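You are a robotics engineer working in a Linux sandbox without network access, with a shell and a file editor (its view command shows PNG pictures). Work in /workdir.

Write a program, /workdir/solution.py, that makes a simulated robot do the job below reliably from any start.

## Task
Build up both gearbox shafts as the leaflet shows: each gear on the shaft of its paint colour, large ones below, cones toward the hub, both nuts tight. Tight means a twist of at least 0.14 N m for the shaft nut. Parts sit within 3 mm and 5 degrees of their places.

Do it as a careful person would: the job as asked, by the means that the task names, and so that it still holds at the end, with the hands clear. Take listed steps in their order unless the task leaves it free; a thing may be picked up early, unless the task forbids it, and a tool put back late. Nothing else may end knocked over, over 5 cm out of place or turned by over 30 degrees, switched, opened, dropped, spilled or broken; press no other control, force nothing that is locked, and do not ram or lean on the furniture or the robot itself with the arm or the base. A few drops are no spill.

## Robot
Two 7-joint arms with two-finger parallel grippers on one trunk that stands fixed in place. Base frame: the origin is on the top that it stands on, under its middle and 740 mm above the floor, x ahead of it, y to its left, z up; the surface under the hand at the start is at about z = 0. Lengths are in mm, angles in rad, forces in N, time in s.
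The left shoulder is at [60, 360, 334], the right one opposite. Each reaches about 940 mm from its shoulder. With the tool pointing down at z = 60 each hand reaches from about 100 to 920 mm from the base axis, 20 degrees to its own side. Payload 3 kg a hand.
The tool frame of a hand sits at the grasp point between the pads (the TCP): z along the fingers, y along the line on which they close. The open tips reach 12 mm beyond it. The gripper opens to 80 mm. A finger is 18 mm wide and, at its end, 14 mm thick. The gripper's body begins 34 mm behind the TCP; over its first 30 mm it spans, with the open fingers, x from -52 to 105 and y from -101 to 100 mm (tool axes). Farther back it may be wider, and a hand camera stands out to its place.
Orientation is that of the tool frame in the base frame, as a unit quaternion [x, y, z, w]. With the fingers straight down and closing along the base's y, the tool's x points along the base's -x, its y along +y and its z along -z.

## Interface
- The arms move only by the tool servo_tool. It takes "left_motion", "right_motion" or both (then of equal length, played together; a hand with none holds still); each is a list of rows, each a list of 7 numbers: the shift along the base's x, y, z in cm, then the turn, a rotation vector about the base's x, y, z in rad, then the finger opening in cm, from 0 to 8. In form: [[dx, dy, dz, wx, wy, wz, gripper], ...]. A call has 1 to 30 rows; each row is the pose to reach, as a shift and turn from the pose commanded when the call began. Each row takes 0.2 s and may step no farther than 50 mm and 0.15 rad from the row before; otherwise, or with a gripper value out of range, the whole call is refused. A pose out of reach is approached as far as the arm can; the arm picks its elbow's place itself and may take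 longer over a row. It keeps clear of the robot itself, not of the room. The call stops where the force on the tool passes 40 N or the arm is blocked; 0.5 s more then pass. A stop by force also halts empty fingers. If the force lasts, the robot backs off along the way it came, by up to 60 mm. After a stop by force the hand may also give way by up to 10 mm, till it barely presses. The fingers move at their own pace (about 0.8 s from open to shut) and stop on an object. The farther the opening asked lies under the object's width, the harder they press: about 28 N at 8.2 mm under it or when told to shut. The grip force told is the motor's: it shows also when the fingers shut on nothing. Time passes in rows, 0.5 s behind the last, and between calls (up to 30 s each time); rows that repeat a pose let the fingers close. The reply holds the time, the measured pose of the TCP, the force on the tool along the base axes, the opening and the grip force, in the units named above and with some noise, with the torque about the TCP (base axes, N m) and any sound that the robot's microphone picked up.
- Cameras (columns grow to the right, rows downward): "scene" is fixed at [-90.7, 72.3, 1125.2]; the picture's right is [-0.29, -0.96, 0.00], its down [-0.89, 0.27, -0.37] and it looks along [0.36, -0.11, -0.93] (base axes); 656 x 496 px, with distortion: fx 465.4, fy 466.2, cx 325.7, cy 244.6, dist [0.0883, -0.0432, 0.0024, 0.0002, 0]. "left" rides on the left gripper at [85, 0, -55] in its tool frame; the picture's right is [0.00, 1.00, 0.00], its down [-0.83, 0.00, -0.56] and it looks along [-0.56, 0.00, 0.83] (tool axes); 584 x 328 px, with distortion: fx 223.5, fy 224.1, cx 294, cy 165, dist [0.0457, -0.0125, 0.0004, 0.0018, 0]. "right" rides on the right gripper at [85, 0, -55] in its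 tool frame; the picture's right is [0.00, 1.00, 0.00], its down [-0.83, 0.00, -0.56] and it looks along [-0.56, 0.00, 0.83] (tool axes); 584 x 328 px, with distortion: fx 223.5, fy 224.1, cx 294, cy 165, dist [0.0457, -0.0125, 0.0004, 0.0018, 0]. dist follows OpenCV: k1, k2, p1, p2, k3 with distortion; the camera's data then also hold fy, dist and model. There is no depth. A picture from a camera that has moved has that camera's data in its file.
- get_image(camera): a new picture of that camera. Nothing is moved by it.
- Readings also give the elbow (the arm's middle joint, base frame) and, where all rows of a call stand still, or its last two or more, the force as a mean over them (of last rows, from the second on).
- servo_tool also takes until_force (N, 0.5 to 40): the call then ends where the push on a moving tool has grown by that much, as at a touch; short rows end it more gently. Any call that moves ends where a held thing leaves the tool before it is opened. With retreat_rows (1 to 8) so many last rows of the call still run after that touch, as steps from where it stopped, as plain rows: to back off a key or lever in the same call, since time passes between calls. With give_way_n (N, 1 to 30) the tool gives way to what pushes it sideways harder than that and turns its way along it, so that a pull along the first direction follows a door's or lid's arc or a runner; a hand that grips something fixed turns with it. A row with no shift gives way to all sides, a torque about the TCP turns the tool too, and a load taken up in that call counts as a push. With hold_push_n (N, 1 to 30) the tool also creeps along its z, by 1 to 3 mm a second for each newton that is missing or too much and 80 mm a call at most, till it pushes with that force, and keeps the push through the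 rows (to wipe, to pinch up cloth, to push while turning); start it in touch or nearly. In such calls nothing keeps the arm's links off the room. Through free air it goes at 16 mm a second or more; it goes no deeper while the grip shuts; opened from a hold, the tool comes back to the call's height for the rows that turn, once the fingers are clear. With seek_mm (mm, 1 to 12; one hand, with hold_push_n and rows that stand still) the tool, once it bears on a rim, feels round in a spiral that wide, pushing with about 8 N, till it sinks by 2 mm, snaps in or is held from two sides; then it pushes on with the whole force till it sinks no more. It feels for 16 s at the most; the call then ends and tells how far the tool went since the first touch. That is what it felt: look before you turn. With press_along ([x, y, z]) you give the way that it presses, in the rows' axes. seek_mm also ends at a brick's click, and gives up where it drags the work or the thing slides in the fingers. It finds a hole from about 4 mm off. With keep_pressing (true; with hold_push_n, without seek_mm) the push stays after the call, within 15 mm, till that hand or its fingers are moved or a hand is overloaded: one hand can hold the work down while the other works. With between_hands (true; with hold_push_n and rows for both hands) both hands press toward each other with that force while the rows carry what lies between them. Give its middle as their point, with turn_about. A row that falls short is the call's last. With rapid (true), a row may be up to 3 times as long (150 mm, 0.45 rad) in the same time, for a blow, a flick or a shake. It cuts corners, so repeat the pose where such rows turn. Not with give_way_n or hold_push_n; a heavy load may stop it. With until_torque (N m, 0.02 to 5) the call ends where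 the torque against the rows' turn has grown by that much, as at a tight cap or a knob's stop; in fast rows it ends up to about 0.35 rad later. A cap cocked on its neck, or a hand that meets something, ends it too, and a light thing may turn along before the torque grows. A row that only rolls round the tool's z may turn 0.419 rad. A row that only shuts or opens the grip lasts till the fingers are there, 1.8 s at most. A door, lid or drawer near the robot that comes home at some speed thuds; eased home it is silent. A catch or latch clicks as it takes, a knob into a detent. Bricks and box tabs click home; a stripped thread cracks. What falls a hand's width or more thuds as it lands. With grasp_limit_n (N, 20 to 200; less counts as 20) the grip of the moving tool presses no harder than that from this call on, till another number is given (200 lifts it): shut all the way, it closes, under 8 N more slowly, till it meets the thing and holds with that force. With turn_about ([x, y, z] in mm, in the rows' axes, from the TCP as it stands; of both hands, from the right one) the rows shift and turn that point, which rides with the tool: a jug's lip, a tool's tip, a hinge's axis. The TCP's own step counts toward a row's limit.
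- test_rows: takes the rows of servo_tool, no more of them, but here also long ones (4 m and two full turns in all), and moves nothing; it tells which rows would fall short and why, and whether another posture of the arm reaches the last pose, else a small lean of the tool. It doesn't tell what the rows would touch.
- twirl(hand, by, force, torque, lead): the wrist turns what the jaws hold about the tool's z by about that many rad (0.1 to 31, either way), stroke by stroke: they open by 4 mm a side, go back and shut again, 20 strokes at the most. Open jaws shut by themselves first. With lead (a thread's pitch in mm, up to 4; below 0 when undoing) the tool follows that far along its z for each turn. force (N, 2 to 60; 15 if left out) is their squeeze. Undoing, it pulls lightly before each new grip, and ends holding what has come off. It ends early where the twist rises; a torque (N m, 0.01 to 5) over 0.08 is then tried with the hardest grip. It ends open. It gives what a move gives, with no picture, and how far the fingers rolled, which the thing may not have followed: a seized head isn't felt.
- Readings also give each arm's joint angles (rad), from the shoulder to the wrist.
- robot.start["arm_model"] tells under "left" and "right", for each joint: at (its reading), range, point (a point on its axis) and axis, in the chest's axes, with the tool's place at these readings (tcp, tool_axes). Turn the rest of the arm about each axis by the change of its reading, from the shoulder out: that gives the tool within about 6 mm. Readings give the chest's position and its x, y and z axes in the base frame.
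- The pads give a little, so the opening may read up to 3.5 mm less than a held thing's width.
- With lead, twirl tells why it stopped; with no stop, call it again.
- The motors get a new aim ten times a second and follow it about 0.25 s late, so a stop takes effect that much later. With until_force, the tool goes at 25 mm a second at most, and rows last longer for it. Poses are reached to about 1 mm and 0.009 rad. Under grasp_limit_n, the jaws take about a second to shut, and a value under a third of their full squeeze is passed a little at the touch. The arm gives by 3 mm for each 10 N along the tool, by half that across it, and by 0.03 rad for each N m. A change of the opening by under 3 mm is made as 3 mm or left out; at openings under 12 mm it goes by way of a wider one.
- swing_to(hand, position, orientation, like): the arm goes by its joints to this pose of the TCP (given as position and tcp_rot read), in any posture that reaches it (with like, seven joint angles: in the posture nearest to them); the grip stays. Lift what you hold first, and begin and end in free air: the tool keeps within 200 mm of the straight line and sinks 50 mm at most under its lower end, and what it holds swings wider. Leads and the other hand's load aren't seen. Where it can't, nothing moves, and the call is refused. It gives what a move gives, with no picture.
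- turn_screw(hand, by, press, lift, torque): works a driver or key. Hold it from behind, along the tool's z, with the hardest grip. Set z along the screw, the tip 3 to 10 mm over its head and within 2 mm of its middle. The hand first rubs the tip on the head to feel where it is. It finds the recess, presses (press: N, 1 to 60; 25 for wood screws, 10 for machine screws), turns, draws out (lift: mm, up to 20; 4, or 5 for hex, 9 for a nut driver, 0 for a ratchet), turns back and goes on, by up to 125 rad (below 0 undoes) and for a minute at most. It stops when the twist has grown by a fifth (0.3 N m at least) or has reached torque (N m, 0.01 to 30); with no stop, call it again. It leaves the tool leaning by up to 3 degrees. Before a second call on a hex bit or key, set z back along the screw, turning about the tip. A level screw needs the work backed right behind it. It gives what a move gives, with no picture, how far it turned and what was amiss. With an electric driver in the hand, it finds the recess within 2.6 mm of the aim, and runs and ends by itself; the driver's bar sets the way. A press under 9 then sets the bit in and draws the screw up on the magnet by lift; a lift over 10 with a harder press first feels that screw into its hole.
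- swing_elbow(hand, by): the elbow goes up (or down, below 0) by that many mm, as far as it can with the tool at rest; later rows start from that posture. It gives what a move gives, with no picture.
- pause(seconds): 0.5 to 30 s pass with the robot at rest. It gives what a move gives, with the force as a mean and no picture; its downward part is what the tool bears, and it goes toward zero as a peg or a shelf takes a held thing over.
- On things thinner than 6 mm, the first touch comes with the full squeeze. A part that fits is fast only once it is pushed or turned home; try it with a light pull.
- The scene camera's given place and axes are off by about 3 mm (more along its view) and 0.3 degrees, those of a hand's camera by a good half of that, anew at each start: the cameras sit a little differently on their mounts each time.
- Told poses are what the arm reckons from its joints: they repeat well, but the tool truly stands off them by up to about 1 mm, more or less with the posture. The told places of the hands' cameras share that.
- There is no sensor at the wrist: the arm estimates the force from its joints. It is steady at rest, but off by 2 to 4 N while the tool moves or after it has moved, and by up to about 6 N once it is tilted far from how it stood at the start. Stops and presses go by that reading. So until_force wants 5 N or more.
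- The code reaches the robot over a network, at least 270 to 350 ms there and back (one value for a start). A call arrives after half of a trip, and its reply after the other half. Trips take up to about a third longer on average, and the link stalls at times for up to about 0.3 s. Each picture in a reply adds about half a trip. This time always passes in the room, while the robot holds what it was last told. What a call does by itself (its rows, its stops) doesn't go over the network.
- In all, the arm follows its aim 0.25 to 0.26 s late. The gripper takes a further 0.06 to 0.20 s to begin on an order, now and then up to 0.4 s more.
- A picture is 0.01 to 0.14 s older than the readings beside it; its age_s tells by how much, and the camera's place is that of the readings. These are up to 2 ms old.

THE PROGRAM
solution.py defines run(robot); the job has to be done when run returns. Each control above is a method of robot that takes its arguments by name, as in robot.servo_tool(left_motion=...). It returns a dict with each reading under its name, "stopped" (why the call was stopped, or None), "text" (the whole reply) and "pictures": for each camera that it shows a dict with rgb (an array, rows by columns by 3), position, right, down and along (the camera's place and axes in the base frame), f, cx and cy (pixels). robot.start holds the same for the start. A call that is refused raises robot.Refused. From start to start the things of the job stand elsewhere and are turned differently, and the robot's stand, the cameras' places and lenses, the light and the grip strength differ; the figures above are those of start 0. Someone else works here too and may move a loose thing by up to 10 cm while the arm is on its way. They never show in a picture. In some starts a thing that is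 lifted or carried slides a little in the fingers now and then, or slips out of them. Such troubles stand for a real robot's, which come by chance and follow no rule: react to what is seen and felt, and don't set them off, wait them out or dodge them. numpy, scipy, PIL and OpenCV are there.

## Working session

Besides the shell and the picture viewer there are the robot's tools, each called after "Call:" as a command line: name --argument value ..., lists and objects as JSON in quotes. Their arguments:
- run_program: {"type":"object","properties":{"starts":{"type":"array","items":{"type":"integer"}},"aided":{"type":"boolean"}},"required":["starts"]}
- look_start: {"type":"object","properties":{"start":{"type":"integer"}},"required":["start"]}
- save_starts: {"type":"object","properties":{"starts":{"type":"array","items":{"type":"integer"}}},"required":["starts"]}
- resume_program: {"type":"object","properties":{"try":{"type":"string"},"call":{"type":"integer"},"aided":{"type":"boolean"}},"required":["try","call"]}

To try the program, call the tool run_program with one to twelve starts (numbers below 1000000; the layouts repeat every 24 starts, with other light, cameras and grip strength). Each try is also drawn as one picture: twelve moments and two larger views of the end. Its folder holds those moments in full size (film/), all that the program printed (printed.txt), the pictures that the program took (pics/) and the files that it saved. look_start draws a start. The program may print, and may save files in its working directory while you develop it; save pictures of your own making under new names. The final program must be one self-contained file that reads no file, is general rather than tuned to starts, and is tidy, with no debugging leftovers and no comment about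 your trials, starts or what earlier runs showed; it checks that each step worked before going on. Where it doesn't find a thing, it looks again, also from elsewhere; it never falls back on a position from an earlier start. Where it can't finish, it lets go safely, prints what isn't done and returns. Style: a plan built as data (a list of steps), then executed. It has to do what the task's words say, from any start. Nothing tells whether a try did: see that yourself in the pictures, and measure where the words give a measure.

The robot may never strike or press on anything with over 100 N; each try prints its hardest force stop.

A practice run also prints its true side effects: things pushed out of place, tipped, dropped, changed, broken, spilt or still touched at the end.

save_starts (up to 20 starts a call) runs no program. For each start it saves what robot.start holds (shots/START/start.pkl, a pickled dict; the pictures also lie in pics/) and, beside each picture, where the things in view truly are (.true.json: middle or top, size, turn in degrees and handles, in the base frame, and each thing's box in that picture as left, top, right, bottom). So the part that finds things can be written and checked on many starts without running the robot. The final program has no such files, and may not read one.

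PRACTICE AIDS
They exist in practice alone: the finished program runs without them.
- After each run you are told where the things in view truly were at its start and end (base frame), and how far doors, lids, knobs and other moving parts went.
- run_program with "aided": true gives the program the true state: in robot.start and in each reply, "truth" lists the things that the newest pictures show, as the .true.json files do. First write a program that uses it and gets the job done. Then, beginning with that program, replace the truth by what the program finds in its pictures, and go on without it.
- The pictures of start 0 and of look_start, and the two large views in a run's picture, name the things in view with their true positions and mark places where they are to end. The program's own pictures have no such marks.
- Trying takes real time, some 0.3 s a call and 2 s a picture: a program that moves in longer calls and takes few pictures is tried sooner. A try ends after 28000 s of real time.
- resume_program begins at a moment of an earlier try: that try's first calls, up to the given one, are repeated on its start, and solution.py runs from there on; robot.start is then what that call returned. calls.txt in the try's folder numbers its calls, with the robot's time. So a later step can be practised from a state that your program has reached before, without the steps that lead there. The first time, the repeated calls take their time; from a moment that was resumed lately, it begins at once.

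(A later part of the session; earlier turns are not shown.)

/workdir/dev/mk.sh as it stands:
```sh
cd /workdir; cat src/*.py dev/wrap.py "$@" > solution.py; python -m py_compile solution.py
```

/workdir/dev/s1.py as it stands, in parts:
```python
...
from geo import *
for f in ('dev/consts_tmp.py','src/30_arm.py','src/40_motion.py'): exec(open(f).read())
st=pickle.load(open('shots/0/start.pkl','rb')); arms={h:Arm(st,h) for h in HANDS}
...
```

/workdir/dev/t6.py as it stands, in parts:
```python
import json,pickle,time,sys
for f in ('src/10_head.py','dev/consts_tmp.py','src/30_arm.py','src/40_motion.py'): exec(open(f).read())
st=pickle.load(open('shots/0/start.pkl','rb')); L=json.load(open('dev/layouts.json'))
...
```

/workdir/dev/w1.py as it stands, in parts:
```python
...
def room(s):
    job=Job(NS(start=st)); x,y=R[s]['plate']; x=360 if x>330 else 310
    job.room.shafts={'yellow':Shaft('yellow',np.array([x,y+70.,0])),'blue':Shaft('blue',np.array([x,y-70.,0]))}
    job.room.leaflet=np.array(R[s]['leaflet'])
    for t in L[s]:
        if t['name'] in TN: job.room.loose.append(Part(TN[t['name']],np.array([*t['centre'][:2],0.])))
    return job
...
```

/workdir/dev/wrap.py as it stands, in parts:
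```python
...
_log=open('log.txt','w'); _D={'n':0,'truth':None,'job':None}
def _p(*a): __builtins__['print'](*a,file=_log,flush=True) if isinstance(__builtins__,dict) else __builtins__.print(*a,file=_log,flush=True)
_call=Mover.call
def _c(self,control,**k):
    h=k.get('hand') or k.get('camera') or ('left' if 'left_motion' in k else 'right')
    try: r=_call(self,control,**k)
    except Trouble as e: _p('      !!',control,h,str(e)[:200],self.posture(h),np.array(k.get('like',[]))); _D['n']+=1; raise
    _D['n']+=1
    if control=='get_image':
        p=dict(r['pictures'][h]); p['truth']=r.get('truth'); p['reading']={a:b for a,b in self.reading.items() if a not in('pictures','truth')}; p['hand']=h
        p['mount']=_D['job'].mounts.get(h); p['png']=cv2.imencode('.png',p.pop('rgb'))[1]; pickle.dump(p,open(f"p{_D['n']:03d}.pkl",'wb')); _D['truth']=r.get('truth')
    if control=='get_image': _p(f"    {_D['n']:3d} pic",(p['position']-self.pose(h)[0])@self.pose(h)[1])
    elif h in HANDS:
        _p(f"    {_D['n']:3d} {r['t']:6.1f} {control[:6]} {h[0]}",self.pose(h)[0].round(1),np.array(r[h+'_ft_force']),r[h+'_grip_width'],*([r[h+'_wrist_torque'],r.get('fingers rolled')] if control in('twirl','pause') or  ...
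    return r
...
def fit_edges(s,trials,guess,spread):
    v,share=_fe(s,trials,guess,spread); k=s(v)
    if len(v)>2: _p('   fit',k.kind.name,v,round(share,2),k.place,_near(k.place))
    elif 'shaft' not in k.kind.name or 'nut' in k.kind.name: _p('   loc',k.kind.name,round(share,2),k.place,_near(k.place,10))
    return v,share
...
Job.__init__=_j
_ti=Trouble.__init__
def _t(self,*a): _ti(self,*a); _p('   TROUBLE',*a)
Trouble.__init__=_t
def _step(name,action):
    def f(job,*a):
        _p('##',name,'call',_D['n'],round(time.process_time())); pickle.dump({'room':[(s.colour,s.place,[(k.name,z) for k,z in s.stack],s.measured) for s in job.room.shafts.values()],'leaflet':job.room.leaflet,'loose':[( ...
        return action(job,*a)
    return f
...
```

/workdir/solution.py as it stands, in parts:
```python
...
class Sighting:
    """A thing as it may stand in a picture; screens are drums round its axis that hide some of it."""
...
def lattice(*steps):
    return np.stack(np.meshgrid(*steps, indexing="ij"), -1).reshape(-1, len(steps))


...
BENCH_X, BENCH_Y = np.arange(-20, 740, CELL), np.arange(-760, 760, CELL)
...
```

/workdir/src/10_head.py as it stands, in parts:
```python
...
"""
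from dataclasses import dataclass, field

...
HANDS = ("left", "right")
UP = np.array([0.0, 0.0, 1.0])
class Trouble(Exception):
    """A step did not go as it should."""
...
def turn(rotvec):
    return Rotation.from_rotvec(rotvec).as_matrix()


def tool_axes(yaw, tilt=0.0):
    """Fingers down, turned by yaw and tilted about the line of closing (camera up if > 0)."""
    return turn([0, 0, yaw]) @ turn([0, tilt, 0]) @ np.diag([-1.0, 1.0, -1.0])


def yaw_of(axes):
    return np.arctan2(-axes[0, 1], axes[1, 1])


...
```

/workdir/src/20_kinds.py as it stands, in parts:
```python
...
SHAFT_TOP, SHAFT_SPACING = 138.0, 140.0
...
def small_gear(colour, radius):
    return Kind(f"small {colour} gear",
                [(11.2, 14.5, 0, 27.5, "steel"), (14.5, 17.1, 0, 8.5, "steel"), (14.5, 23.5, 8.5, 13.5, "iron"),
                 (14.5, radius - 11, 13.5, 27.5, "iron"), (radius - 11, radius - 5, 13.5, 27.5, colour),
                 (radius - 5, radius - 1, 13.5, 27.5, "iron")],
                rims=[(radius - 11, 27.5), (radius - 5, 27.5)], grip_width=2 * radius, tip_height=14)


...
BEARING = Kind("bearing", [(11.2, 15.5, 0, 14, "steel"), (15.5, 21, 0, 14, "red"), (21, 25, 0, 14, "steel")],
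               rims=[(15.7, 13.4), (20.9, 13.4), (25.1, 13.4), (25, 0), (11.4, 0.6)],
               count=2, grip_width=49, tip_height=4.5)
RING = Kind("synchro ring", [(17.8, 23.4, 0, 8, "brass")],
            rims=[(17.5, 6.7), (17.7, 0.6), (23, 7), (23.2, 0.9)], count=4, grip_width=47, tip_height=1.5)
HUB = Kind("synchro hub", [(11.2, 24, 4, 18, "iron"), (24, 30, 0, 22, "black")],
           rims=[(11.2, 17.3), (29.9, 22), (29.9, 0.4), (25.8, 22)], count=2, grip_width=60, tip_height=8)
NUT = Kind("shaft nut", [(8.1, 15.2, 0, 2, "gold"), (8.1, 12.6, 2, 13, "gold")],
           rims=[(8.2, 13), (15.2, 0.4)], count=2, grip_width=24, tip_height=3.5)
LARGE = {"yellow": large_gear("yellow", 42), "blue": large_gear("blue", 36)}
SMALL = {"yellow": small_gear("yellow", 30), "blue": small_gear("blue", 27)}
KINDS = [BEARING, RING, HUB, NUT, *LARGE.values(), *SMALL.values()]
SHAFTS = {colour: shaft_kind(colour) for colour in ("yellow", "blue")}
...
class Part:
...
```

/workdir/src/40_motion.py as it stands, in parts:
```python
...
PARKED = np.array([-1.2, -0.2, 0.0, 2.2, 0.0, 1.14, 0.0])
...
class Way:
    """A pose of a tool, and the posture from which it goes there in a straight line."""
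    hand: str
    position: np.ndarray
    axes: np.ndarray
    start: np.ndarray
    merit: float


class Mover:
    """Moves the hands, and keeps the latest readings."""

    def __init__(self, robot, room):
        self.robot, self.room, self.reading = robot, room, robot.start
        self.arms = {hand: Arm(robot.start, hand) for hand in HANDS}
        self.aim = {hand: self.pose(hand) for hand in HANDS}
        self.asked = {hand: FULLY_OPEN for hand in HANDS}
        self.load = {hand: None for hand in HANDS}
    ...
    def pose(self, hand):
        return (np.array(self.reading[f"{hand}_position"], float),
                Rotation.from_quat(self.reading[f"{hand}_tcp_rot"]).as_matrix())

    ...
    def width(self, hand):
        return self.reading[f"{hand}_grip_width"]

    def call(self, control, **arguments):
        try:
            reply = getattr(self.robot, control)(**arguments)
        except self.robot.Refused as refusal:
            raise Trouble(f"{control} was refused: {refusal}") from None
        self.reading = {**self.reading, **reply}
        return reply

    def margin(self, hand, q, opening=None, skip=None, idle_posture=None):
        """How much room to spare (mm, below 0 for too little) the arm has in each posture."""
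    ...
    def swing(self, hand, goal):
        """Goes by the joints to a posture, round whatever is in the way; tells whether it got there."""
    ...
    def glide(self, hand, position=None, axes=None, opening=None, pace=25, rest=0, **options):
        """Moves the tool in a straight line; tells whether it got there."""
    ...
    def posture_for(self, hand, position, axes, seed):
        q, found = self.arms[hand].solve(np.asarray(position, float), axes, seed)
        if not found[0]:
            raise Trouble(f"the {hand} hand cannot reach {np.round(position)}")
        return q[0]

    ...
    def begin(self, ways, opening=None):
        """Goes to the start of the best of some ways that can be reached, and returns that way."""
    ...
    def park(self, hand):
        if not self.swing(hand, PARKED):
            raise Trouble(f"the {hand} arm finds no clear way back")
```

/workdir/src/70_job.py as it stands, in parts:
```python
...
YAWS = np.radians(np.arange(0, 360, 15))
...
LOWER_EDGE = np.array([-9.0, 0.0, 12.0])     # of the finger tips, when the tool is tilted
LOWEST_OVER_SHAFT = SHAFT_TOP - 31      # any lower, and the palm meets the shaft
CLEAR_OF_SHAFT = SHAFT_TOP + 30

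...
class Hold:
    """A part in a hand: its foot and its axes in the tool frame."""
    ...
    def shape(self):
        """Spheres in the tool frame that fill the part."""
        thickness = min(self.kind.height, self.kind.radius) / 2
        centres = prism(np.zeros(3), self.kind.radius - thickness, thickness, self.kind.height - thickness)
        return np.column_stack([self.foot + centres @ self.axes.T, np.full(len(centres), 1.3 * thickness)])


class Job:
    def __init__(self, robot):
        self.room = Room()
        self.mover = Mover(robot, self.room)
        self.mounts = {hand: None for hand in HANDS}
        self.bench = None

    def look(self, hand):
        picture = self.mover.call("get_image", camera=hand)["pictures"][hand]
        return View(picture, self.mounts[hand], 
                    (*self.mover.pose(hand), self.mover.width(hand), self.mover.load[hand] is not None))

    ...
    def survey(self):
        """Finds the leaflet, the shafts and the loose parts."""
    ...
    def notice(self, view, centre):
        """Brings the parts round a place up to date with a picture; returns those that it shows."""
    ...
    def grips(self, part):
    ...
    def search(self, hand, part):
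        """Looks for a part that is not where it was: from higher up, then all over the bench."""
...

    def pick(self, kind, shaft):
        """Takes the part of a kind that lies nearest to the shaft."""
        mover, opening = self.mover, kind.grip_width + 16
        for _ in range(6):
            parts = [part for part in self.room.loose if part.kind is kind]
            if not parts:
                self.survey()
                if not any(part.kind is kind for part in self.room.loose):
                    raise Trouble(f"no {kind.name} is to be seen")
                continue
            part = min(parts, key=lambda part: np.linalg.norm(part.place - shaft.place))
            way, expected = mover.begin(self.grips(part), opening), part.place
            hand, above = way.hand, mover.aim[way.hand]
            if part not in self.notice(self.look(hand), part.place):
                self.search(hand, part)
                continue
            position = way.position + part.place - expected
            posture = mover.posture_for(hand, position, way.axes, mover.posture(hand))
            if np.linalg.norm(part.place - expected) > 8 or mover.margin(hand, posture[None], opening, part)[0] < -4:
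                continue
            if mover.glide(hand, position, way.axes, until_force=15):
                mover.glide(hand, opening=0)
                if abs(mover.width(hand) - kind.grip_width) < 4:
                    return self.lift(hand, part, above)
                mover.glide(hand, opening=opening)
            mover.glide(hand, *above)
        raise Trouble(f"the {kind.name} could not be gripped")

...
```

```bash
cd /workdir; python - <<'E'
def sub(f,a,b,n=1):
    s=open(f).read(); assert a in s,(f,a); open(f,'w').write(s.replace(a,b,n))
K='src/20_kinds.py'; M='src/40_motion.py'; J='src/70_job.py'
sub(K,'rims=[(radius - 11, 27.5), (radius - 5, 27.5)], grip_width','rims=[(radius - 11.1, 27.5), (radius - 4.8, 27.5), (11.3, 26.5)],\n                grip_width')
sub(K,'rims=[(8.2, 13), (15.2, 0.4)]','rims=[(8.2, 13.2), (15.4, 0.6)]')
sub(K,'rims=[(17.5, 6.7), (17.7, 0.6), (23, 7), (23.2, 0.9)]','rims=[(17.6, 6.8), (17.8, 0.5), (23, 7.3), (23, 0.5)]')
sub(K,'rims=[(11.2, 17.3), (29.9, 22), (29.9, 0.4), (25.8, 22)]','rims=[(11.3, 17.2), (30, 22), (30, 0.1), (25.8, 22.2)]')
sub(K,'(15.7, 13.4), (20.9, 13.4), (25.1, 13.4), (25, 0), (11.4, 0.6)','(15.7, 13.6), (20.9, 13.6), (25.1, 13.6), (25, 0.2), (11.4, 0.7)')
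sub(M,'''        if not self.swing(hand, PARKED):''','''        if np.abs(self.posture(hand) - PARKED).max() > 0.2 and not self.swing(hand, PARKED):''')
s=open(J).read()
s=s[:s.index('    def pick(self, kind, shaft):')]+'''    def pick(self, kind):
        """Takes the part of a kind that is easiest to get at."""
        mover, opening = self.mover, kind.grip_width + PLAY
        for _ in range(6):
            if not any(part.kind is kind for part in self.room.loose):
                self.survey()
            choices = [(part, self.grips(part)) for part in self.room.loose if part.kind is kind]
            if not choices:
                raise Trouble(f"no {kind.name} is to be seen")
            part, ways = max(choices, key=lambda choice: max((way.merit for way in choice[1]), default=-np.inf))
            way, expected = mover.begin(ways, opening), part.place
            hand, above = way.hand, mover.aim[way.hand]
            if part not in self.notice(self.look(hand), part.place):
                self.search(hand, part)
                continue
            position = way.position + part.place - expected
            posture = mover.posture_for(hand, position, way.axes, mover.posture(hand))
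            if np.linalg.norm(part.place - expected) > 8 or mover.margin(hand, posture[None], opening, part)[0] < -4:
                continue
            if mover.glide(hand, position, way.axes, until_force=15):
                mover.glide(hand, opening=0)
                if abs(mover.width(hand) - kind.grip_width) < 4:
                    self.take(hand, part)
                    if not any(mover.glide(hand, *above) or not self.holding() for _ in range(3)):
                        raise Trouble(f"the {kind.name} cannot be lifted")
                    return self.check_hold()
                mover.glide(hand, opening=opening)
            mover.glide(hand, *above)
        raise Trouble(f"the {kind.name} could not be gripped")

    def take(self, hand, part):
        position, axes = self.mover.pose(hand)
        foot = (part.place - position) @ axes * [1, 0, 1]
        level = np.column_stack([np.cross(axes[:, 1], UP), axes[:, 1], UP])
        self.hold = Hold(hand, part.kind, foot, axes.T @ level, part.place)
        self.room.loose.remove(part)
        self.mover.load[hand] = self.hold.shape()

    def holding(self):
        return self.hold is not None and self.mover.width(self.hold.hand) > self.hold.kind.grip_width - 8

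    def check_hold(self):
        if not self.holding():
            raise Trouble(f"the {self.hold.kind.name} has slipped out of the fingers")

    def let_go(self, rise_to):
        """Opens the fingers and takes them straight up."""
        mover, hand = self.mover, self.hold.hand
        mover.glide(hand, opening=self.hold.kind.grip_width + PLAY)
        self.hold = mover.load[hand] = None
        position = mover.aim[hand][0]
        mover.glide(hand, [*position[:2], max(position[2], rise_to)])

    def carry(self, over, under, skip=None):
        """Brings the held part upright to a place from which it can be lowered to another."""
        hold, mover = self.hold, self.mover
        bearing = mover.arms[hold.hand].bearing(over)
        poses = [(*hold.tool_pose(under, bearing + twist), over - under, 8 * abs(twist)) for twist in YAWS - np.pi]
        way = mover.begin(mover.ways(hold.hand, poses, None, skip))
        self.check_hold()
        return yaw_of(way.axes @ hold.axes)

    def put_back(self):
        """Stands the held part where it came from."""
        hold = self.hold
        yaw = self.carry(hold.origin + 55 * UP, hold.origin + 5 * UP)
        self.mover.glide(hold.hand, *hold.tool_pose(hold.origin, yaw), until_force=8)
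        self.let_go(80)
        self.room.loose.append(Part(hold.kind, hold.origin))

    # ---- fitting

    def gauge(self):
        """Measures how the part sits in the fingers now."""
        hold = self.hold
        view, (position, axes) = self.look(hold.hand), self.mover.pose(hold.hand)
        self.check_hold()

        def sighting(values):
            now = hold.moved(values)
            return Sighting(view, hold.kind, position + axes @ now.foot, axes @ now.axes)

        unmoved = np.zeros(5)
        slides = lattice(np.arange(-8, 8.1), [0], np.arange(-12, 3.1, 0.75), [0], np.arange(-0.4, 0.41, 0.08))
        near, near_share = fit_edges(sighting, [unmoved], unmoved, np.array([0.4, 0.3, 0.4, 0.003, 0.005]))
        far, far_share = fit_edges(sighting, slides, unmoved, np.array([1.5, 0.3, 2.0, 0.005, 0.04]))
        if max(near_share, far_share) < 0.45:
            raise Trouble(f"the {hold.kind.name} is askew in the fingers")
        self.hold = hold.moved(far if far_share > near_share + 0.12 else near)

    def thread(self, shaft, lowest):
        """Carries the held part over a shaft and lowers it, as far as the hand can go with it."""
        mover, hand, kind = self.mover, self.hold.hand, self.hold.kind
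        place = shaft.measured[hand]
        lowest = max(lowest, SHAFT_TOP - PALM_DEPTH - kind.tip_height)
        yaw = self.carry(place + (SHAFT_TOP + 20) * UP, place + lowest * UP, shaft)
        self.gauge()
        mover.glide(hand, *self.hold.tool_pose(place + (SHAFT_TOP + 5) * UP, yaw))
        self.check_hold()
        mover.glide(hand, self.hold.tool_pose(place + lowest * UP, yaw)[0], until_force=6 if kind is NUT else 12)
        if self.holding() and self.hold.foot_at(*mover.pose(hand))[2] > SHAFT_TOP - 4:
            mover.glide(hand, rest=2, hold_push_n=8, seek_mm=4, press_along=[0, 0, -1])
            mover.aim[hand] = mover.pose(hand)
        if self.hold.foot_at(*mover.pose(hand))[2] > SHAFT_TOP - 4:
            self.check_hold()
            mover.glide(hand, mover.aim[hand][0] + 20 * UP)
            raise Trouble(f"the {kind.name} does not go over the shaft")

    def put_on(self, kind, colour, lowest):
        """Fetches a part and lets it go on a shaft; begins anew if it slips or sticks."""
        shaft = self.room.shafts[colour]
        for attempts_left in range(4, -1, -1):
            try:
                self.pick(kind)
                self.thread(shaft, lowest)
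            except Trouble as trouble:
                if self.hold is None or not attempts_left:
                    raise
                print(f"Trying again: {trouble}.")
                if self.holding():
                    self.put_back()
                else:
                    self.recover()
                continue
            self.hand = self.hold.hand
            self.let_go(CLEAR_OF_SHAFT)
            shaft.stack.append((kind, lowest))
            return

    def recover(self):
        hand, kind = self.hold.hand, self.hold.kind
        self.look(hand)
        self.let_go(120)
        self.survey()

    def hover(self, shaft, opening=None):
        """Brings the hand in use over a shaft, with the fingers straight down."""
        mover, hand = self.mover, self.hand
        place, (position, axes) = shaft.measured[hand] + CLEAR_OF_SHAFT * UP, mover.pose(hand)
        if np.linalg.norm(position - place) < 8 and axes[2, 2] < -0.995:
            axes = tool_axes(yaw_of(axes))
        else:
            bearing = mover.arms[hand].bearing(place)
            poses = [(place, tool_axes(bearing + twist), 0 * UP, 8 * abs(twist)) for twist in YAWS - np.pi]
            axes = mover.begin(mover.ways(hand, poses, None, shaft)).axes
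        mover.glide(hand, place, axes, opening)

    def seen_height(self, shaft, seat):
        """How high the foot of the uppermost part on a shaft is, from a picture."""
        self.hover(shaft)
        view, place, kind = self.look(self.hand), shaft.measured[self.hand], shaft.stack[-1][0]

        def sighting(values):
            screens = [(0, 11.5, -values[2], SHAFT_TOP - 17 - values[2]), (0, 8.5, 0, SHAFT_TOP - values[2])]
            return Sighting(view, kind, place + values[:3], turn([*values[3:], 0]), screens)

        trials = lattice([0], [0], np.arange(seat - 4, SHAFT_TOP, 1.0), [0], [0])
        values, share = fit_edges(sighting, trials, np.array([0, 0, seat, 0, 0]), np.array([0.5, 0.5, 30, 0.03, 0.03]))
        return values[2] if share > 0.5 else np.inf

    def press(self, shaft, seat):
        """Pushes the uppermost part down, with a finger tip on each side of the shaft; tells how far it went."""
        mover, kind, opening = self.mover, shaft.stack[-1][0], 29
        top, ways = seat + kind.height, []
        rise = (SHAFT_TOP + 25 - top) * UP
        for hand in HANDS:
            tools = [tool_axes(yaw, np.radians(60)) for yaw in YAWS]
            poses = [(shaft.measured[hand] + top * UP - axes @ LOWER_EDGE, axes, rise,
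                      0.02 * np.linalg.norm(shaft.place - mover.pose(hand)[0])) for axes in tools]
            ways += mover.ways(hand, poses, opening, shaft)
        way = mover.begin(ways, opening)
        hand = self.hand = way.hand
        mover.glide(hand, way.position + rise, way.axes)
        mover.glide(hand, way.position + 5 * UP, pace=5)
        for depth in (3, 6, 8, 10):
            if mover.reading["stopped"] or mover.reading[f"{hand}_ft_force"][2] > 28:
                break
            mover.glide(hand, way.position - depth * UP, pace=2, rest=2)
        reached = mover.pose(hand)[0][2] - way.position[2] + seat
        mover.glide(hand, way.position + rise)
        return reached

    def seat(self, colour, seat):
        """Sees to it that the uppermost part on a shaft is down on its seat."""
        shaft = self.room.shafts[colour]
        kind = shaft.stack[-1][0]
        seated = kind is not BEARING and abs(self.seen_height(shaft, seat) - seat) < 2
        if not (seated or any(abs(self.press(shaft, seat) - seat) < 1.5 for _ in range(3))):
            raise Trouble(f"the {kind.name} is not on its seat")
        shaft.stack[-1] = kind, seat

    def felt_height(self, shaft, seat):
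        """How high the foot of the nut is, by touching its top on both sides of the shaft."""
        mover, hand, place = self.mover, self.hand, shaft.measured[self.hand]
        self.hover(shaft, 20)
        mover.glide(hand, place + (seat + NUT.height + TIP_REACH - 4) * UP, until_force=7)
        height = mover.pose(hand)[0][2] - place[2] - TIP_REACH - NUT.height
        self.hover(shaft)
        return height

    def twirl(self, by):
        """Turns the nut; tells whether it has stopped."""
        mover, hand = self.mover, self.hand
        reply = mover.call("twirl", hand=hand, by=by, force=15, torque=NUT_TORQUE, lead=np.sign(by) * NUT_PITCH)
        mover.aim[hand], mover.asked[hand] = mover.pose(hand), mover.width(hand)
        return bool(reply["stopped"])

    def tighten(self, colour, seat):
        shaft = self.room.shafts[colour]
        height = self.felt_height(shaft, seat)
        self.hover(shaft, NUT.grip_width + PLAY)
        self.mover.glide(self.hand, shaft.measured[self.hand] + (height + NUT.tip_height + TIP_REACH) * UP)
        any(self.twirl(15) for _ in range(5))
        self.twirl(1)
        self.twirl(1)
        self.mover.glide(self.hand, shaft.measured[self.hand] + CLEAR_OF_SHAFT * UP)
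        height = self.felt_height(shaft, seat)
        self.look(self.hand)
        shaft.stack[-1] = NUT, seat
'''
s=s.replace('''LOWEST_OVER_SHAFT = SHAFT_TOP - 31      # any lower, and the palm meets the shaft
''','''TIP_REACH = 12.0                            # of the finger tips, beyond the TCP
PALM_DEPTH = 43.0                           # how far a shaft may come in between the fingers
PLAY = 16.0                                 # how much wider than a part the fingers open
NUT_PITCH, NUT_TORQUE = 1.5, 0.25
''')
s=s.replace('''    axes: np.ndarray

    def tool_pose''','''    axes: np.ndarray
    origin: np.ndarray

    def foot_at(self, position, axes):
        return position + axes @ self.foot

    def moved(self, values):
        """The hold after the part has slid (three values) and tipped (two) between the pads."""
        pivot = (self.kind.tip_height + self.kind.height) / 2 * UP
        tipped = self.axes @ turn([values[3], values[4], 0])
        return replace(self, foot=self.foot + self.axes @ (values[:3] + pivot) - tipped @ pivot, axes=tipped)

    def tool_pose''')
s=s.replace("        self.bench = None\n","        self.bench = self.hold = self.hand = None\n")
open(J,'w').write(s)
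sub('src/10_head.py','import dataclass, field','import dataclass, field, replace')
E
cat > src/80_plan.py <<'E'

# ---------------------------------------------------------------- the plan

# What goes on each shaft, from below: the kinds for the two shafts, the height of their seat,
# the height to which the hand brings them, and what takes them the rest of the way.
BUILD_ORDER = [
    (BEARING, BEARING, 40, 122, Job.seat),
    (LARGE["yellow"], LARGE["blue"], 54, 56, Job.seat),
    (RING, RING, 73, 75, Job.seat),
    (HUB, HUB, 77, 79, Job.seat),
    (RING, RING, 95, 97, Job.seat),
    (SMALL["yellow"], SMALL["blue"], 95, 97, Job.seat),
    (NUT, NUT, 123, 128, Job.tighten)]


def plan():
    """The steps of the job, each as (words, method of Job, arguments)."""
    steps = [("survey the bench", Job.survey, ())]
    steps += [(f"measure the shafts with the {hand} hand", Job.measure_shafts, (hand,)) for hand in HANDS]
    for *kinds, seat, release, finish in BUILD_ORDER:
        for kind, colour in zip(kinds, SHAFTS):
            steps += [(f"put a {kind.name} on the {colour} shaft", Job.put_on, (kind, colour, release)),
                      (f"{finish.__name__} that {kind.name}", finish, (colour, seat))]
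    return steps


def run(robot):
    job, steps = Job(robot), plan()
    for number, (words, action, arguments) in enumerate(steps):
        try:
            action(job, *arguments)
        except Trouble as trouble:
            print(f"Stopped: {trouble}. Not done: {words}")
            break
    for hand in HANDS:
        job.mover.park(hand)
E
python - <<'E'
s=open('/workdir/dev/wrap.py').read()
s=s[:s.index('def _step(name,action):')]+'''_plan=plan; _RESUME=None
def _state(job): return dict(start=_D['start'],room=job.room,mounts=job.mounts,hand=job.hand,bench=None if job.bench is None else np.packbits(job.bench))
import io
class _P(pickle.Pickler):
    def persistent_id(s,o):
        if isinstance(o,Kind): return ('kind',o.name)
        if isinstance(o,(Room,Part,Shaft)): return (type(o).__name__,o.__dict__)
class _U(pickle.Unpickler):
    def persistent_load(s,p):
        if p[0]=='kind': return [k for k in KINDS if k.name==p[1]][0]
        return globals()[p[0]](**{k:v for k,v in p[1].items() if k in globals()[p[0]].__dataclass_fields__})
def _step(i,name,action):
    def f(job,*a):
        if _RESUME and not _D.get('loaded'):
            S=_D['loaded']=_D['S']; job.room.__dict__.update(S['room'].__dict__); job.mounts=S['mounts']; job.hand=S['hand']; job.bench=np.unpackbits(S['bench'])[:len(BENCH_X)*len(BENCH_Y)].reshape(len(BENCH_X),-1)>0
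            for h in HANDS: job.mover.asked[h]=job.mover.width(h)
        _p('##',name,'call',_D['n'],round(time.process_time())); _P(open(f"s{_D['n']:03d}.pkl",'wb')).dump({**_state(job),'step':i})
        return action(job,*a)
    return f
def plan():
    P=[(n,_step(i,n,a),x) for i,(n,a,x) in enumerate(_plan())]
    return P[_D['S']['step']:_RESUME[2]] if _RESUME else P
_print=print
def print(*a): _print(*a); _p('   PRINT',*a)
_run=run
def run(robot):
    if _RESUME:
        S=_D['S']=_U(open(f'/workdir/runs/{_RESUME[0]}/s{_RESUME[1]:03d}.pkl','rb')).load(); _D['n']=_RESUME[1]
        robot.start={**S['start'],**S.get('reading',{}),**robot.start}
    _D['start']={k:v for k,v in robot.start.items() if k not in('pictures','truth')}
    try: _run(robot)
    except Exception: _p(traceback.format_exc()); print(traceback.format_exc()[-300:])
'''
s=s.replace("def _state(job): return dict(","def _state(job): return dict(reading={k:v for k,v in job.mover.reading.items() if k not in('pictures','truth')},")
s=s.replace("(r['stopped'] or '')[:110],r.get('sound') or '')","(r['stopped'] or '').replace('the force on the tool changed by as much as was asked','FORCE').split('; the commanded')[0][:150],r.get('sound') or '',('\\n'+r['text'][-400:]) if 'seek_mm' in k else '')")
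s=s.replace("def _p(*a): __builtins__['print'](*a,file=_log,flush=True) if isinstance(__builtins__,dict) else __builtins__.print(*a,file=_log,flush=True)","def _p(*a): _log.write(' '.join(map(str,a))+'\\n'); _log.flush()")
s=s.replace("_ti=Trouble.__init__\ndef _t(self,*a): _ti(self,*a); _p('   TROUBLE',*a)","_ti=Trouble.__init__\ndef _t(self,*a):\n    _ti(self,*a)\n    if 'refused' not in a[0]: _p('   TROUBLE',*a)").replace("str(e)[:200]","str(e).replace('swing_to was refused: it found no way there; nothing moved','')[:200]")
open('/workdir/dev/wrap.py','w').write(s)
E
cat > dev/res.sh <<'E'
# usage: res.sh run call [last step]
cd /workdir; sh dev/mk.sh $4; echo "_RESUME=('$1',$2,${3:-None})" >> solution.py
E
sh dev/mk.sh
```

```text
(no output)
```

Call:
run_program --starts '[80,81,82,83,84,98]' --aided true

```text
start 80: the program ran to its end; ended at 415 s after 209 calls; force stops 0; side effects: gs hub1 is still touched; picture: runs/032_start80/film.png
truly, at the start (base frame, mm): ball bearing middle [261.0, 388.0, 7.0], turned 35.0 degrees; large yellow marked gear middle [506.0, 127.0, 14.0], turned 18.0 degrees; brass synchro ring middle [369.0, 426.0, 4.0], turned -113.0 degrees; synchro hub middle [196.0, 197.0, 11.0], turned -127.0 degrees; brass synchro ring middle [452.0, 518.0, 4.0], turned 101.0 degrees; small yellow marked gear middle [400.0, -252.0, 14.0], turned -88.0 degrees; ball bearing middle [153.0, 92.0, 7.0], turned -32.0 degrees; large blue marked gear middle [445.0, -45.0, 14.0], turned 103.0 degrees; brass synchro ring middle [95.0, 0.0, 4.0], turned 56.0 degrees; synchro hub middle [154.0, -243.0, 11.0], turned 53.0 degrees; brass synchro ring middle [260.0, 40.0, 4.0], turned 100.0 degrees; shaft nut middle [400.0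, 307.0, 7.0], turned 164.0 degrees; shaft nut middle [430.0, -130.0, 7.0], turned -10.0 degrees; leaflet middle [681.0, 112.0, 133.0], turned -89.0 degrees
truly, at the end (base frame, mm): large yellow marked gear middle [360.0, 180.0, 68.0], turned -16.0 degrees; brass synchro ring middle [369.0, 426.0, 4.0], turned -113.0 degrees; synchro hub middle [360.0, 180.0, 88.0], turned -50.0 degrees; brass synchro ring middle [360.0, 181.0, 77.0], turned 102.0 degrees; small yellow marked gear middle [400.0, -252.0, 14.0], turned -88.0 degrees; large blue marked gear middle [360.0, 41.0, 68.0], turned 51.0 degrees; brass synchro ring middle [95.0, 0.0, 4.0], turned 56.0 degrees; synchro hub middle [172.0, -226.0, 60.0], turned 54.0 degrees; brass synchro ring middle [360.0, 40.0, 77.0], turned 53.0 degrees; shaft nut middle [400.0, 307.0, 7.0], turned 164.0 degrees; shaft nut middle [430.0, -130.0, 7.0], turned -10.0 degrees
Trying again: no hand finds a clear way there.
Stopped: no hand finds a clear way there. Not done: put a synchro hub on the blue shaft
, in run
    try: _run(robot)
         ~~~~^^^^^^^
  File "solution.py", line 1332, in run
    job.mover.park(hand)
    ~~~~~~~~~~~~~~^^^^^^
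  File "solution.py", line 538, in park
    raise Trouble(f"the {hand} arm finds no clear way back")
<run_path>.Trouble: the right arm finds no clear way back

start 81: the program ran to its end; ended at 205 s after 98 calls; force stops 0; side effects: gs bearing1 is still touched; picture: runs/032_start81/film.png
truly, at the start (base frame, mm): ball bearing middle [258.0, 135.0, 7.0], turned -13.0 degrees; large yellow marked gear middle [484.0, 343.0, 14.0], turned 138.0 degrees; brass synchro ring middle [516.0, 216.0, 4.0], turned -78.0 degrees; synchro hub middle [291.0, 236.0, 11.0], turned -149.0 degrees; brass synchro ring middle [299.0, 377.0, 4.0], turned -113.0 degrees; small yellow marked gear middle [591.0, -327.0, 14.0], turned 179.0 degrees; ball bearing middle [126.0, -242.0, 7.0], turned -99.0 degrees; large blue marked gear middle [429.0, -308.0, 14.0], turned 156.0 degrees; synchro hub middle [478.0, -106.0, 11.0], turned 21.0 degrees; brass synchro ring middle [500.0, -206.0, 4.0], turned 54.0 degrees; shaft nut middle [488.0, -11.0, 7.0], turned -54.0 degrees; leaflet middle [688.0, -31.0, 133.0], turned -91.0 degrees
truly, at the end (base frame, mm): ball bearing middle [360.0, 30.0, 47.0], turned -67.0 degrees; synchro hub middle [291.0, 236.0, 11.0], turned -149.0 degrees; brass synchro ring middle [299.0, 377.0, 4.0], turned -113.0 degrees; small yellow marked gear middle [591.0, -327.0, 14.0], turned 179.0 degrees; ball bearing middle [137.0, -222.0, 55.0], turned -99.0 degrees; large blue marked gear middle [429.0, -308.0, 14.0], turned 156.0 degrees; brass synchro ring middle [266.0, -325.0, 4.0], turned 174.0 degrees; synchro hub middle [478.0, -106.0, 11.0], turned 21.0 degrees; brass synchro ring middle [500.0, -206.0, 4.0],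 turned 54.0 degrees; shaft nut middle [488.0, -11.0, 7.0], turned -54.0 degrees; shaft nut middle [248.0, -78.0, 7.0], turned 111.0 degrees; camshaft middle [420.0, 899.0, 36.0], turned -90.0 degrees
Trying again: no hand finds a clear way there.
Stopped: no hand finds a clear way there. Not done: put a bearing on the blue shaft
, in run
    try: _run(robot)
         ~~~~^^^^^^^
  File "solution.py", line 1332, in run
    job.mover.park(hand)
    ~~~~~~~~~~~~~~^^^^^^
  File "solution.py", line 538, in park
    raise Trouble(f"the {hand} arm finds no clear way back")
<run_path>.Trouble: the right arm finds no clear way back

start 82: the program ran to its end; ended at 1013 s after 351 calls; force stops 0; side effects: none; picture: runs/032_start82/film.png
truly, at the start (base frame, mm): ball bearing middle [230.0, 571.0, 7.0], turned -22.0 degrees; large yellow marked gear middle [377.0, 306.0, 14.0], turned -87.0 degrees; brass synchro ring middle [276.0, 104.0, 4.0], turned -150.0 degrees; synchro hub middle [264.0, 295.0, 11.0], turned -152.0 degrees; brass synchro ring middle [493.0, 523.0, 4.0], turned -91.0 degrees; small yellow marked gear middle [365.0, -149.0, 14.0], turned 156.0 degrees; large blue marked gear middle [471.0, -155.0, 14.0], turned 27.0 degrees; brass synchro ring middle [196.0, 192.0, 4.0], turned -5.0 degrees; synchro hub middle [487.0, 169.0, 11.0], turned 8.0 degrees; brass synchro ring middle [421.0, -341.0, 4.0], turned -177.0 degrees; small blue marked gear middle [486.0, 349.0, 14.0], turned 164.0 degrees; shaft nut middle [492.0, 48.0, 7.0], turned 3.0 degrees; shaft nut middle [237.0, -25.0, 7.0], turned -178.0 degrees; leaflet middle [692.0, 140.0, 133.0], turned -88.0 degrees
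truly, at the end (base frame, mm): ball bearing middle [360.0, 40.0, 47.0], turned -112.0 degrees; large yellow marked gear middle [360.0, 180.0, 68.0], turned -148.0 degrees; brass synchro ring middle [360.0, 39.0, 99.0], turned -97.0 degrees; synchro hub middle [360.0, 40.0, 88.0], turned -25.0 degrees; small yellow marked gear middle [360.0, 180.0, 109.0], turned 142.0 degrees; large blue marked gear middle [360.0, 40.0, 68.0], turned 39.0 degrees; brass synchro ring middle [360.0, 180.0, 99.0], turned -63.0 degrees; synchro hub middle [360.0, 180.0, 88.0], turned 141.0 degrees; small blue marked gear middle [360.0, 40.0, 109.0], turned 162.0 degrees; shaft nut middle [360.0, 40.0, 130.0], turned -39.0 degrees; shaft nut middle [360.0, 180.0, 130.0], turned 0.0 degrees

start 83: the program ran to its end; ended at 753 s after 413 calls; force stops 0; side effects: none; picture: runs/032_start83/film.png
truly, at the start (base frame, mm): ball bearing middle [294.0, 190.0, 7.0], turned 162.0 degrees; large yellow marked gear middle [182.0, 72.0, 14.0], turned 51.0 degrees; brass synchro ring middle [224.0, 291.0, 4.0], turned 127.0 degrees; synchro hub middle [433.0, 424.0, 11.0], turned 49.0 degrees; brass synchro ring middle [284.0, 377.0, 4.0], turned 44.0 degrees; small yellow marked gear middle [440.0, 50.0, 14.0], turned -49.0 degrees; ball bearing middle [265.0, -470.0, 7.0], turned -149.0 degrees; large blue marked gear middle [245.0, -81.0, 14.0], turned 2.0 degrees; brass synchro ring middle [491.0, -52.0, 4.0], turned -139.0 degrees; synchro hub middle [204.0, -213.0, 11.0], turned -20.0 degrees; brass synchro ring middle [383.0, -262.0, 4.0], turned 36.0 degrees; small blue marked gear middle [550.0, 352.0, 14.0], turned 164.0 degrees; shaft nut middle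 [421.0, 212.0, 7.0], turned -94.0 degrees; leaflet middle [660.0, -81.0, 133.0], turned -95.0 degrees
truly, at the end (base frame, mm): 
Trying again: the left arm was stopped: stopped (left hand): the held thing left the tool; the commanded pose is now the measured one.
Trying again: the left arm was stopped: stopped (left hand): the held thing left the tool; the commanded pose is now the measured one.
Stopped: no small yellow gear is to be seen. Not done: put a small yellow gear on the yellow shaft

start 84: the program ran to its end; ended at 688 s after 366 calls; force stops 0; side effects: none; picture: runs/032_start84/film.png
truly, at the start (base frame, mm): ball bearing middle [231.0, -92.0, 7.0], turned -168.0 degrees; large yellow marked gear middle [204.0, 53.0, 14.0], turned -104.0 degrees; brass synchro ring middle [335.0, 99.0, 4.0], turned 94.0 degrees; synchro hub middle [260.0, 353.0, 11.0], turned 166.0 degrees; brass synchro ring middle [368.0, 356.0, 4.0], turned 166.0 degrees; small yellow marked gear middle [515.0, -159.0, 14.0], turned -78.0 degrees; ball bearing middle [221.0, -255.0, 7.0], turned 166.0 degrees; large blue marked gear middle [560.0, -410.0, 14.0], turned 164.0 degrees; brass synchro ring middle [163.0, -515.0, 4.0], turned -133.0 degrees; synchro hub middle [405.0, -320.0, 11.0], turned -71.0 degrees; brass synchro ring middle [505.0, -285.0, 4.0], turned -34.0 degrees; small blue marked gear middle [450.0, 120.0, 14.0], turned -166.0 degrees; shaft nut middle [472.0, 190.0, 7.0], turned 31.0 degrees; shaft nut middle [509.0, -506.0, 7.0], turned -124.0 degrees; leaflet middle [693.0, -111.0, 133.0], turned -93.0 degrees
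truly, at the end (base frame, mm): large yellow marked gear middle [360.0, -20.0, 68.0], turned 170.0 degrees; brass synchro ring middle [360.0, -160.0, 77.0], turned 79.0 degrees; synchro hub middle [310.0, 332.0, 30.0], turned 141.0 degrees; small yellow marked gear middle [515.0, -159.0, 14.0], turned -78.0 degrees; large blue marked gear middle [360.0, -160.0, 68.0], turned 155.0 degrees; synchro hub middle [360.0, -20.0, 88.0], turned -67.0 degrees; brass synchro ring middle [505.0, -285.0, 4.0], turned -34.0 degrees; small blue marked gear middle [450.0, 120.0, 14.0], turned -166.0 degrees; shaft nut middle [472.0, 190.0, 7.0], turned 31.0 degrees; shaft nut middle [509.0, -506.0, 7.0], turned -124.0 degrees
Trying again: the left arm was stopped: stopped (left hand): the held thing left the tool; the commanded pose is now the measured one.
Trying again: the left arm was stopped: stopped (left hand): the held thing left the tool; the commanded pose is now the measured one.
Stopped: the synchro hub could not be gripped. Not done: put a synchro hub on the blue shaft

start 98: the program ran to its end; ended at 450 s after 218 calls; force stops 3, the hardest at 96 N; side effects: gs big1 is still touched; picture: runs/032_start98/film.png
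truly, at the start (base frame, mm): ball bearing middle [288.0, 110.0, 7.0], turned 113.0 degrees; large yellow marked gear middle [474.0, 184.0, 14.0], turned 81.0 degrees; brass synchro ring middle [107.0, 177.0, 4.0], turned 26.0 degrees; synchro hub middle [495.0, 51.0, 11.0], turned 92.0 degrees; brass synchro ring middle [174.0, 272.0, 4.0], turned -149.0 degrees; small yellow marked gear middle [498.0, -157.0, 14.0], turned 26.0 degrees; ball bearing middle [217.0, -191.0, 7.0], turned 18.0 degrees; large blue marked gear middle [189.0, -353.0, 14.0], turned 121.0 degrees; brass synchro ring middle [188.0, -32.0, 4.0], turned 53.0 degrees; synchro hub middle [304.0, -339.0, 11.0], turned -159.0 degrees; brass synchro ring middle [174.0, -499.0, 4.0], turned 105.0 degrees; small blue marked gear middle [612.0, 221.0, 14.0], turned -93.0 degrees; shaft nut middle [336.0, 383.0, 7.0], turned 37.0 degrees; shaft nut middle [430.0, -276.0, 7.0], turned -70.0 degrees; leaflet middle [696.0, -101.0, 133.0], turned -89.0 degrees
truly, at the end (base frame, mm): large yellow marked gear middle [360.0, -20.0, 68.0], turned 105.0 degrees; brass synchro ring middle [107.0, 177.0, 4.0], turned 26.0 degrees; synchro hub middle [495.0, 51.0, 11.0], turned 92.0 degrees; brass synchro ring middle [174.0, 272.0, 4.0], turned -149.0 degrees; small yellow marked gear middle [498.0, -157.0, 14.0], turned 26.0 degrees; ball bearing middle [360.0, -160.0, 47.0], turned 90.0 degrees; large blue marked gear middle [215.0, -354.0, 61.0], turned 134.0 degrees; brass synchro ring middle [188.0, -32.0, 4.0], turned 53.0 degrees; brass synchro ring middle [174.0, -499.0, 4.0], turned 105.0 degrees; small blue marked gear middle [612.0, 221.0, 14.0], turned -93.0 degrees; shaft nut middle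 [336.0, 383.0, 7.0], turned 37.0 degrees; shaft nut middle [430.0, -276.0, 7.0], turned -70.0 degrees
Trying again: the large blue gear has slipped out of the fingers.
Trying again: no hand finds a clear way there.
Stopped: no hand finds a clear way there. Not done: put a large blue gear on the blue shaft
, in run
    try: _run(robot)
         ~~~~^^^^^^^
  File "solution.py", line 1332, in run
    job.mover.park(hand)
    ~~~~~~~~~~~~~~^^^^^^
  File "solution.py", line 538, in park
    raise Trouble(f"the {hand} arm finds no clear way back")
<run_path>.Trouble: the right arm finds no clear way back
```

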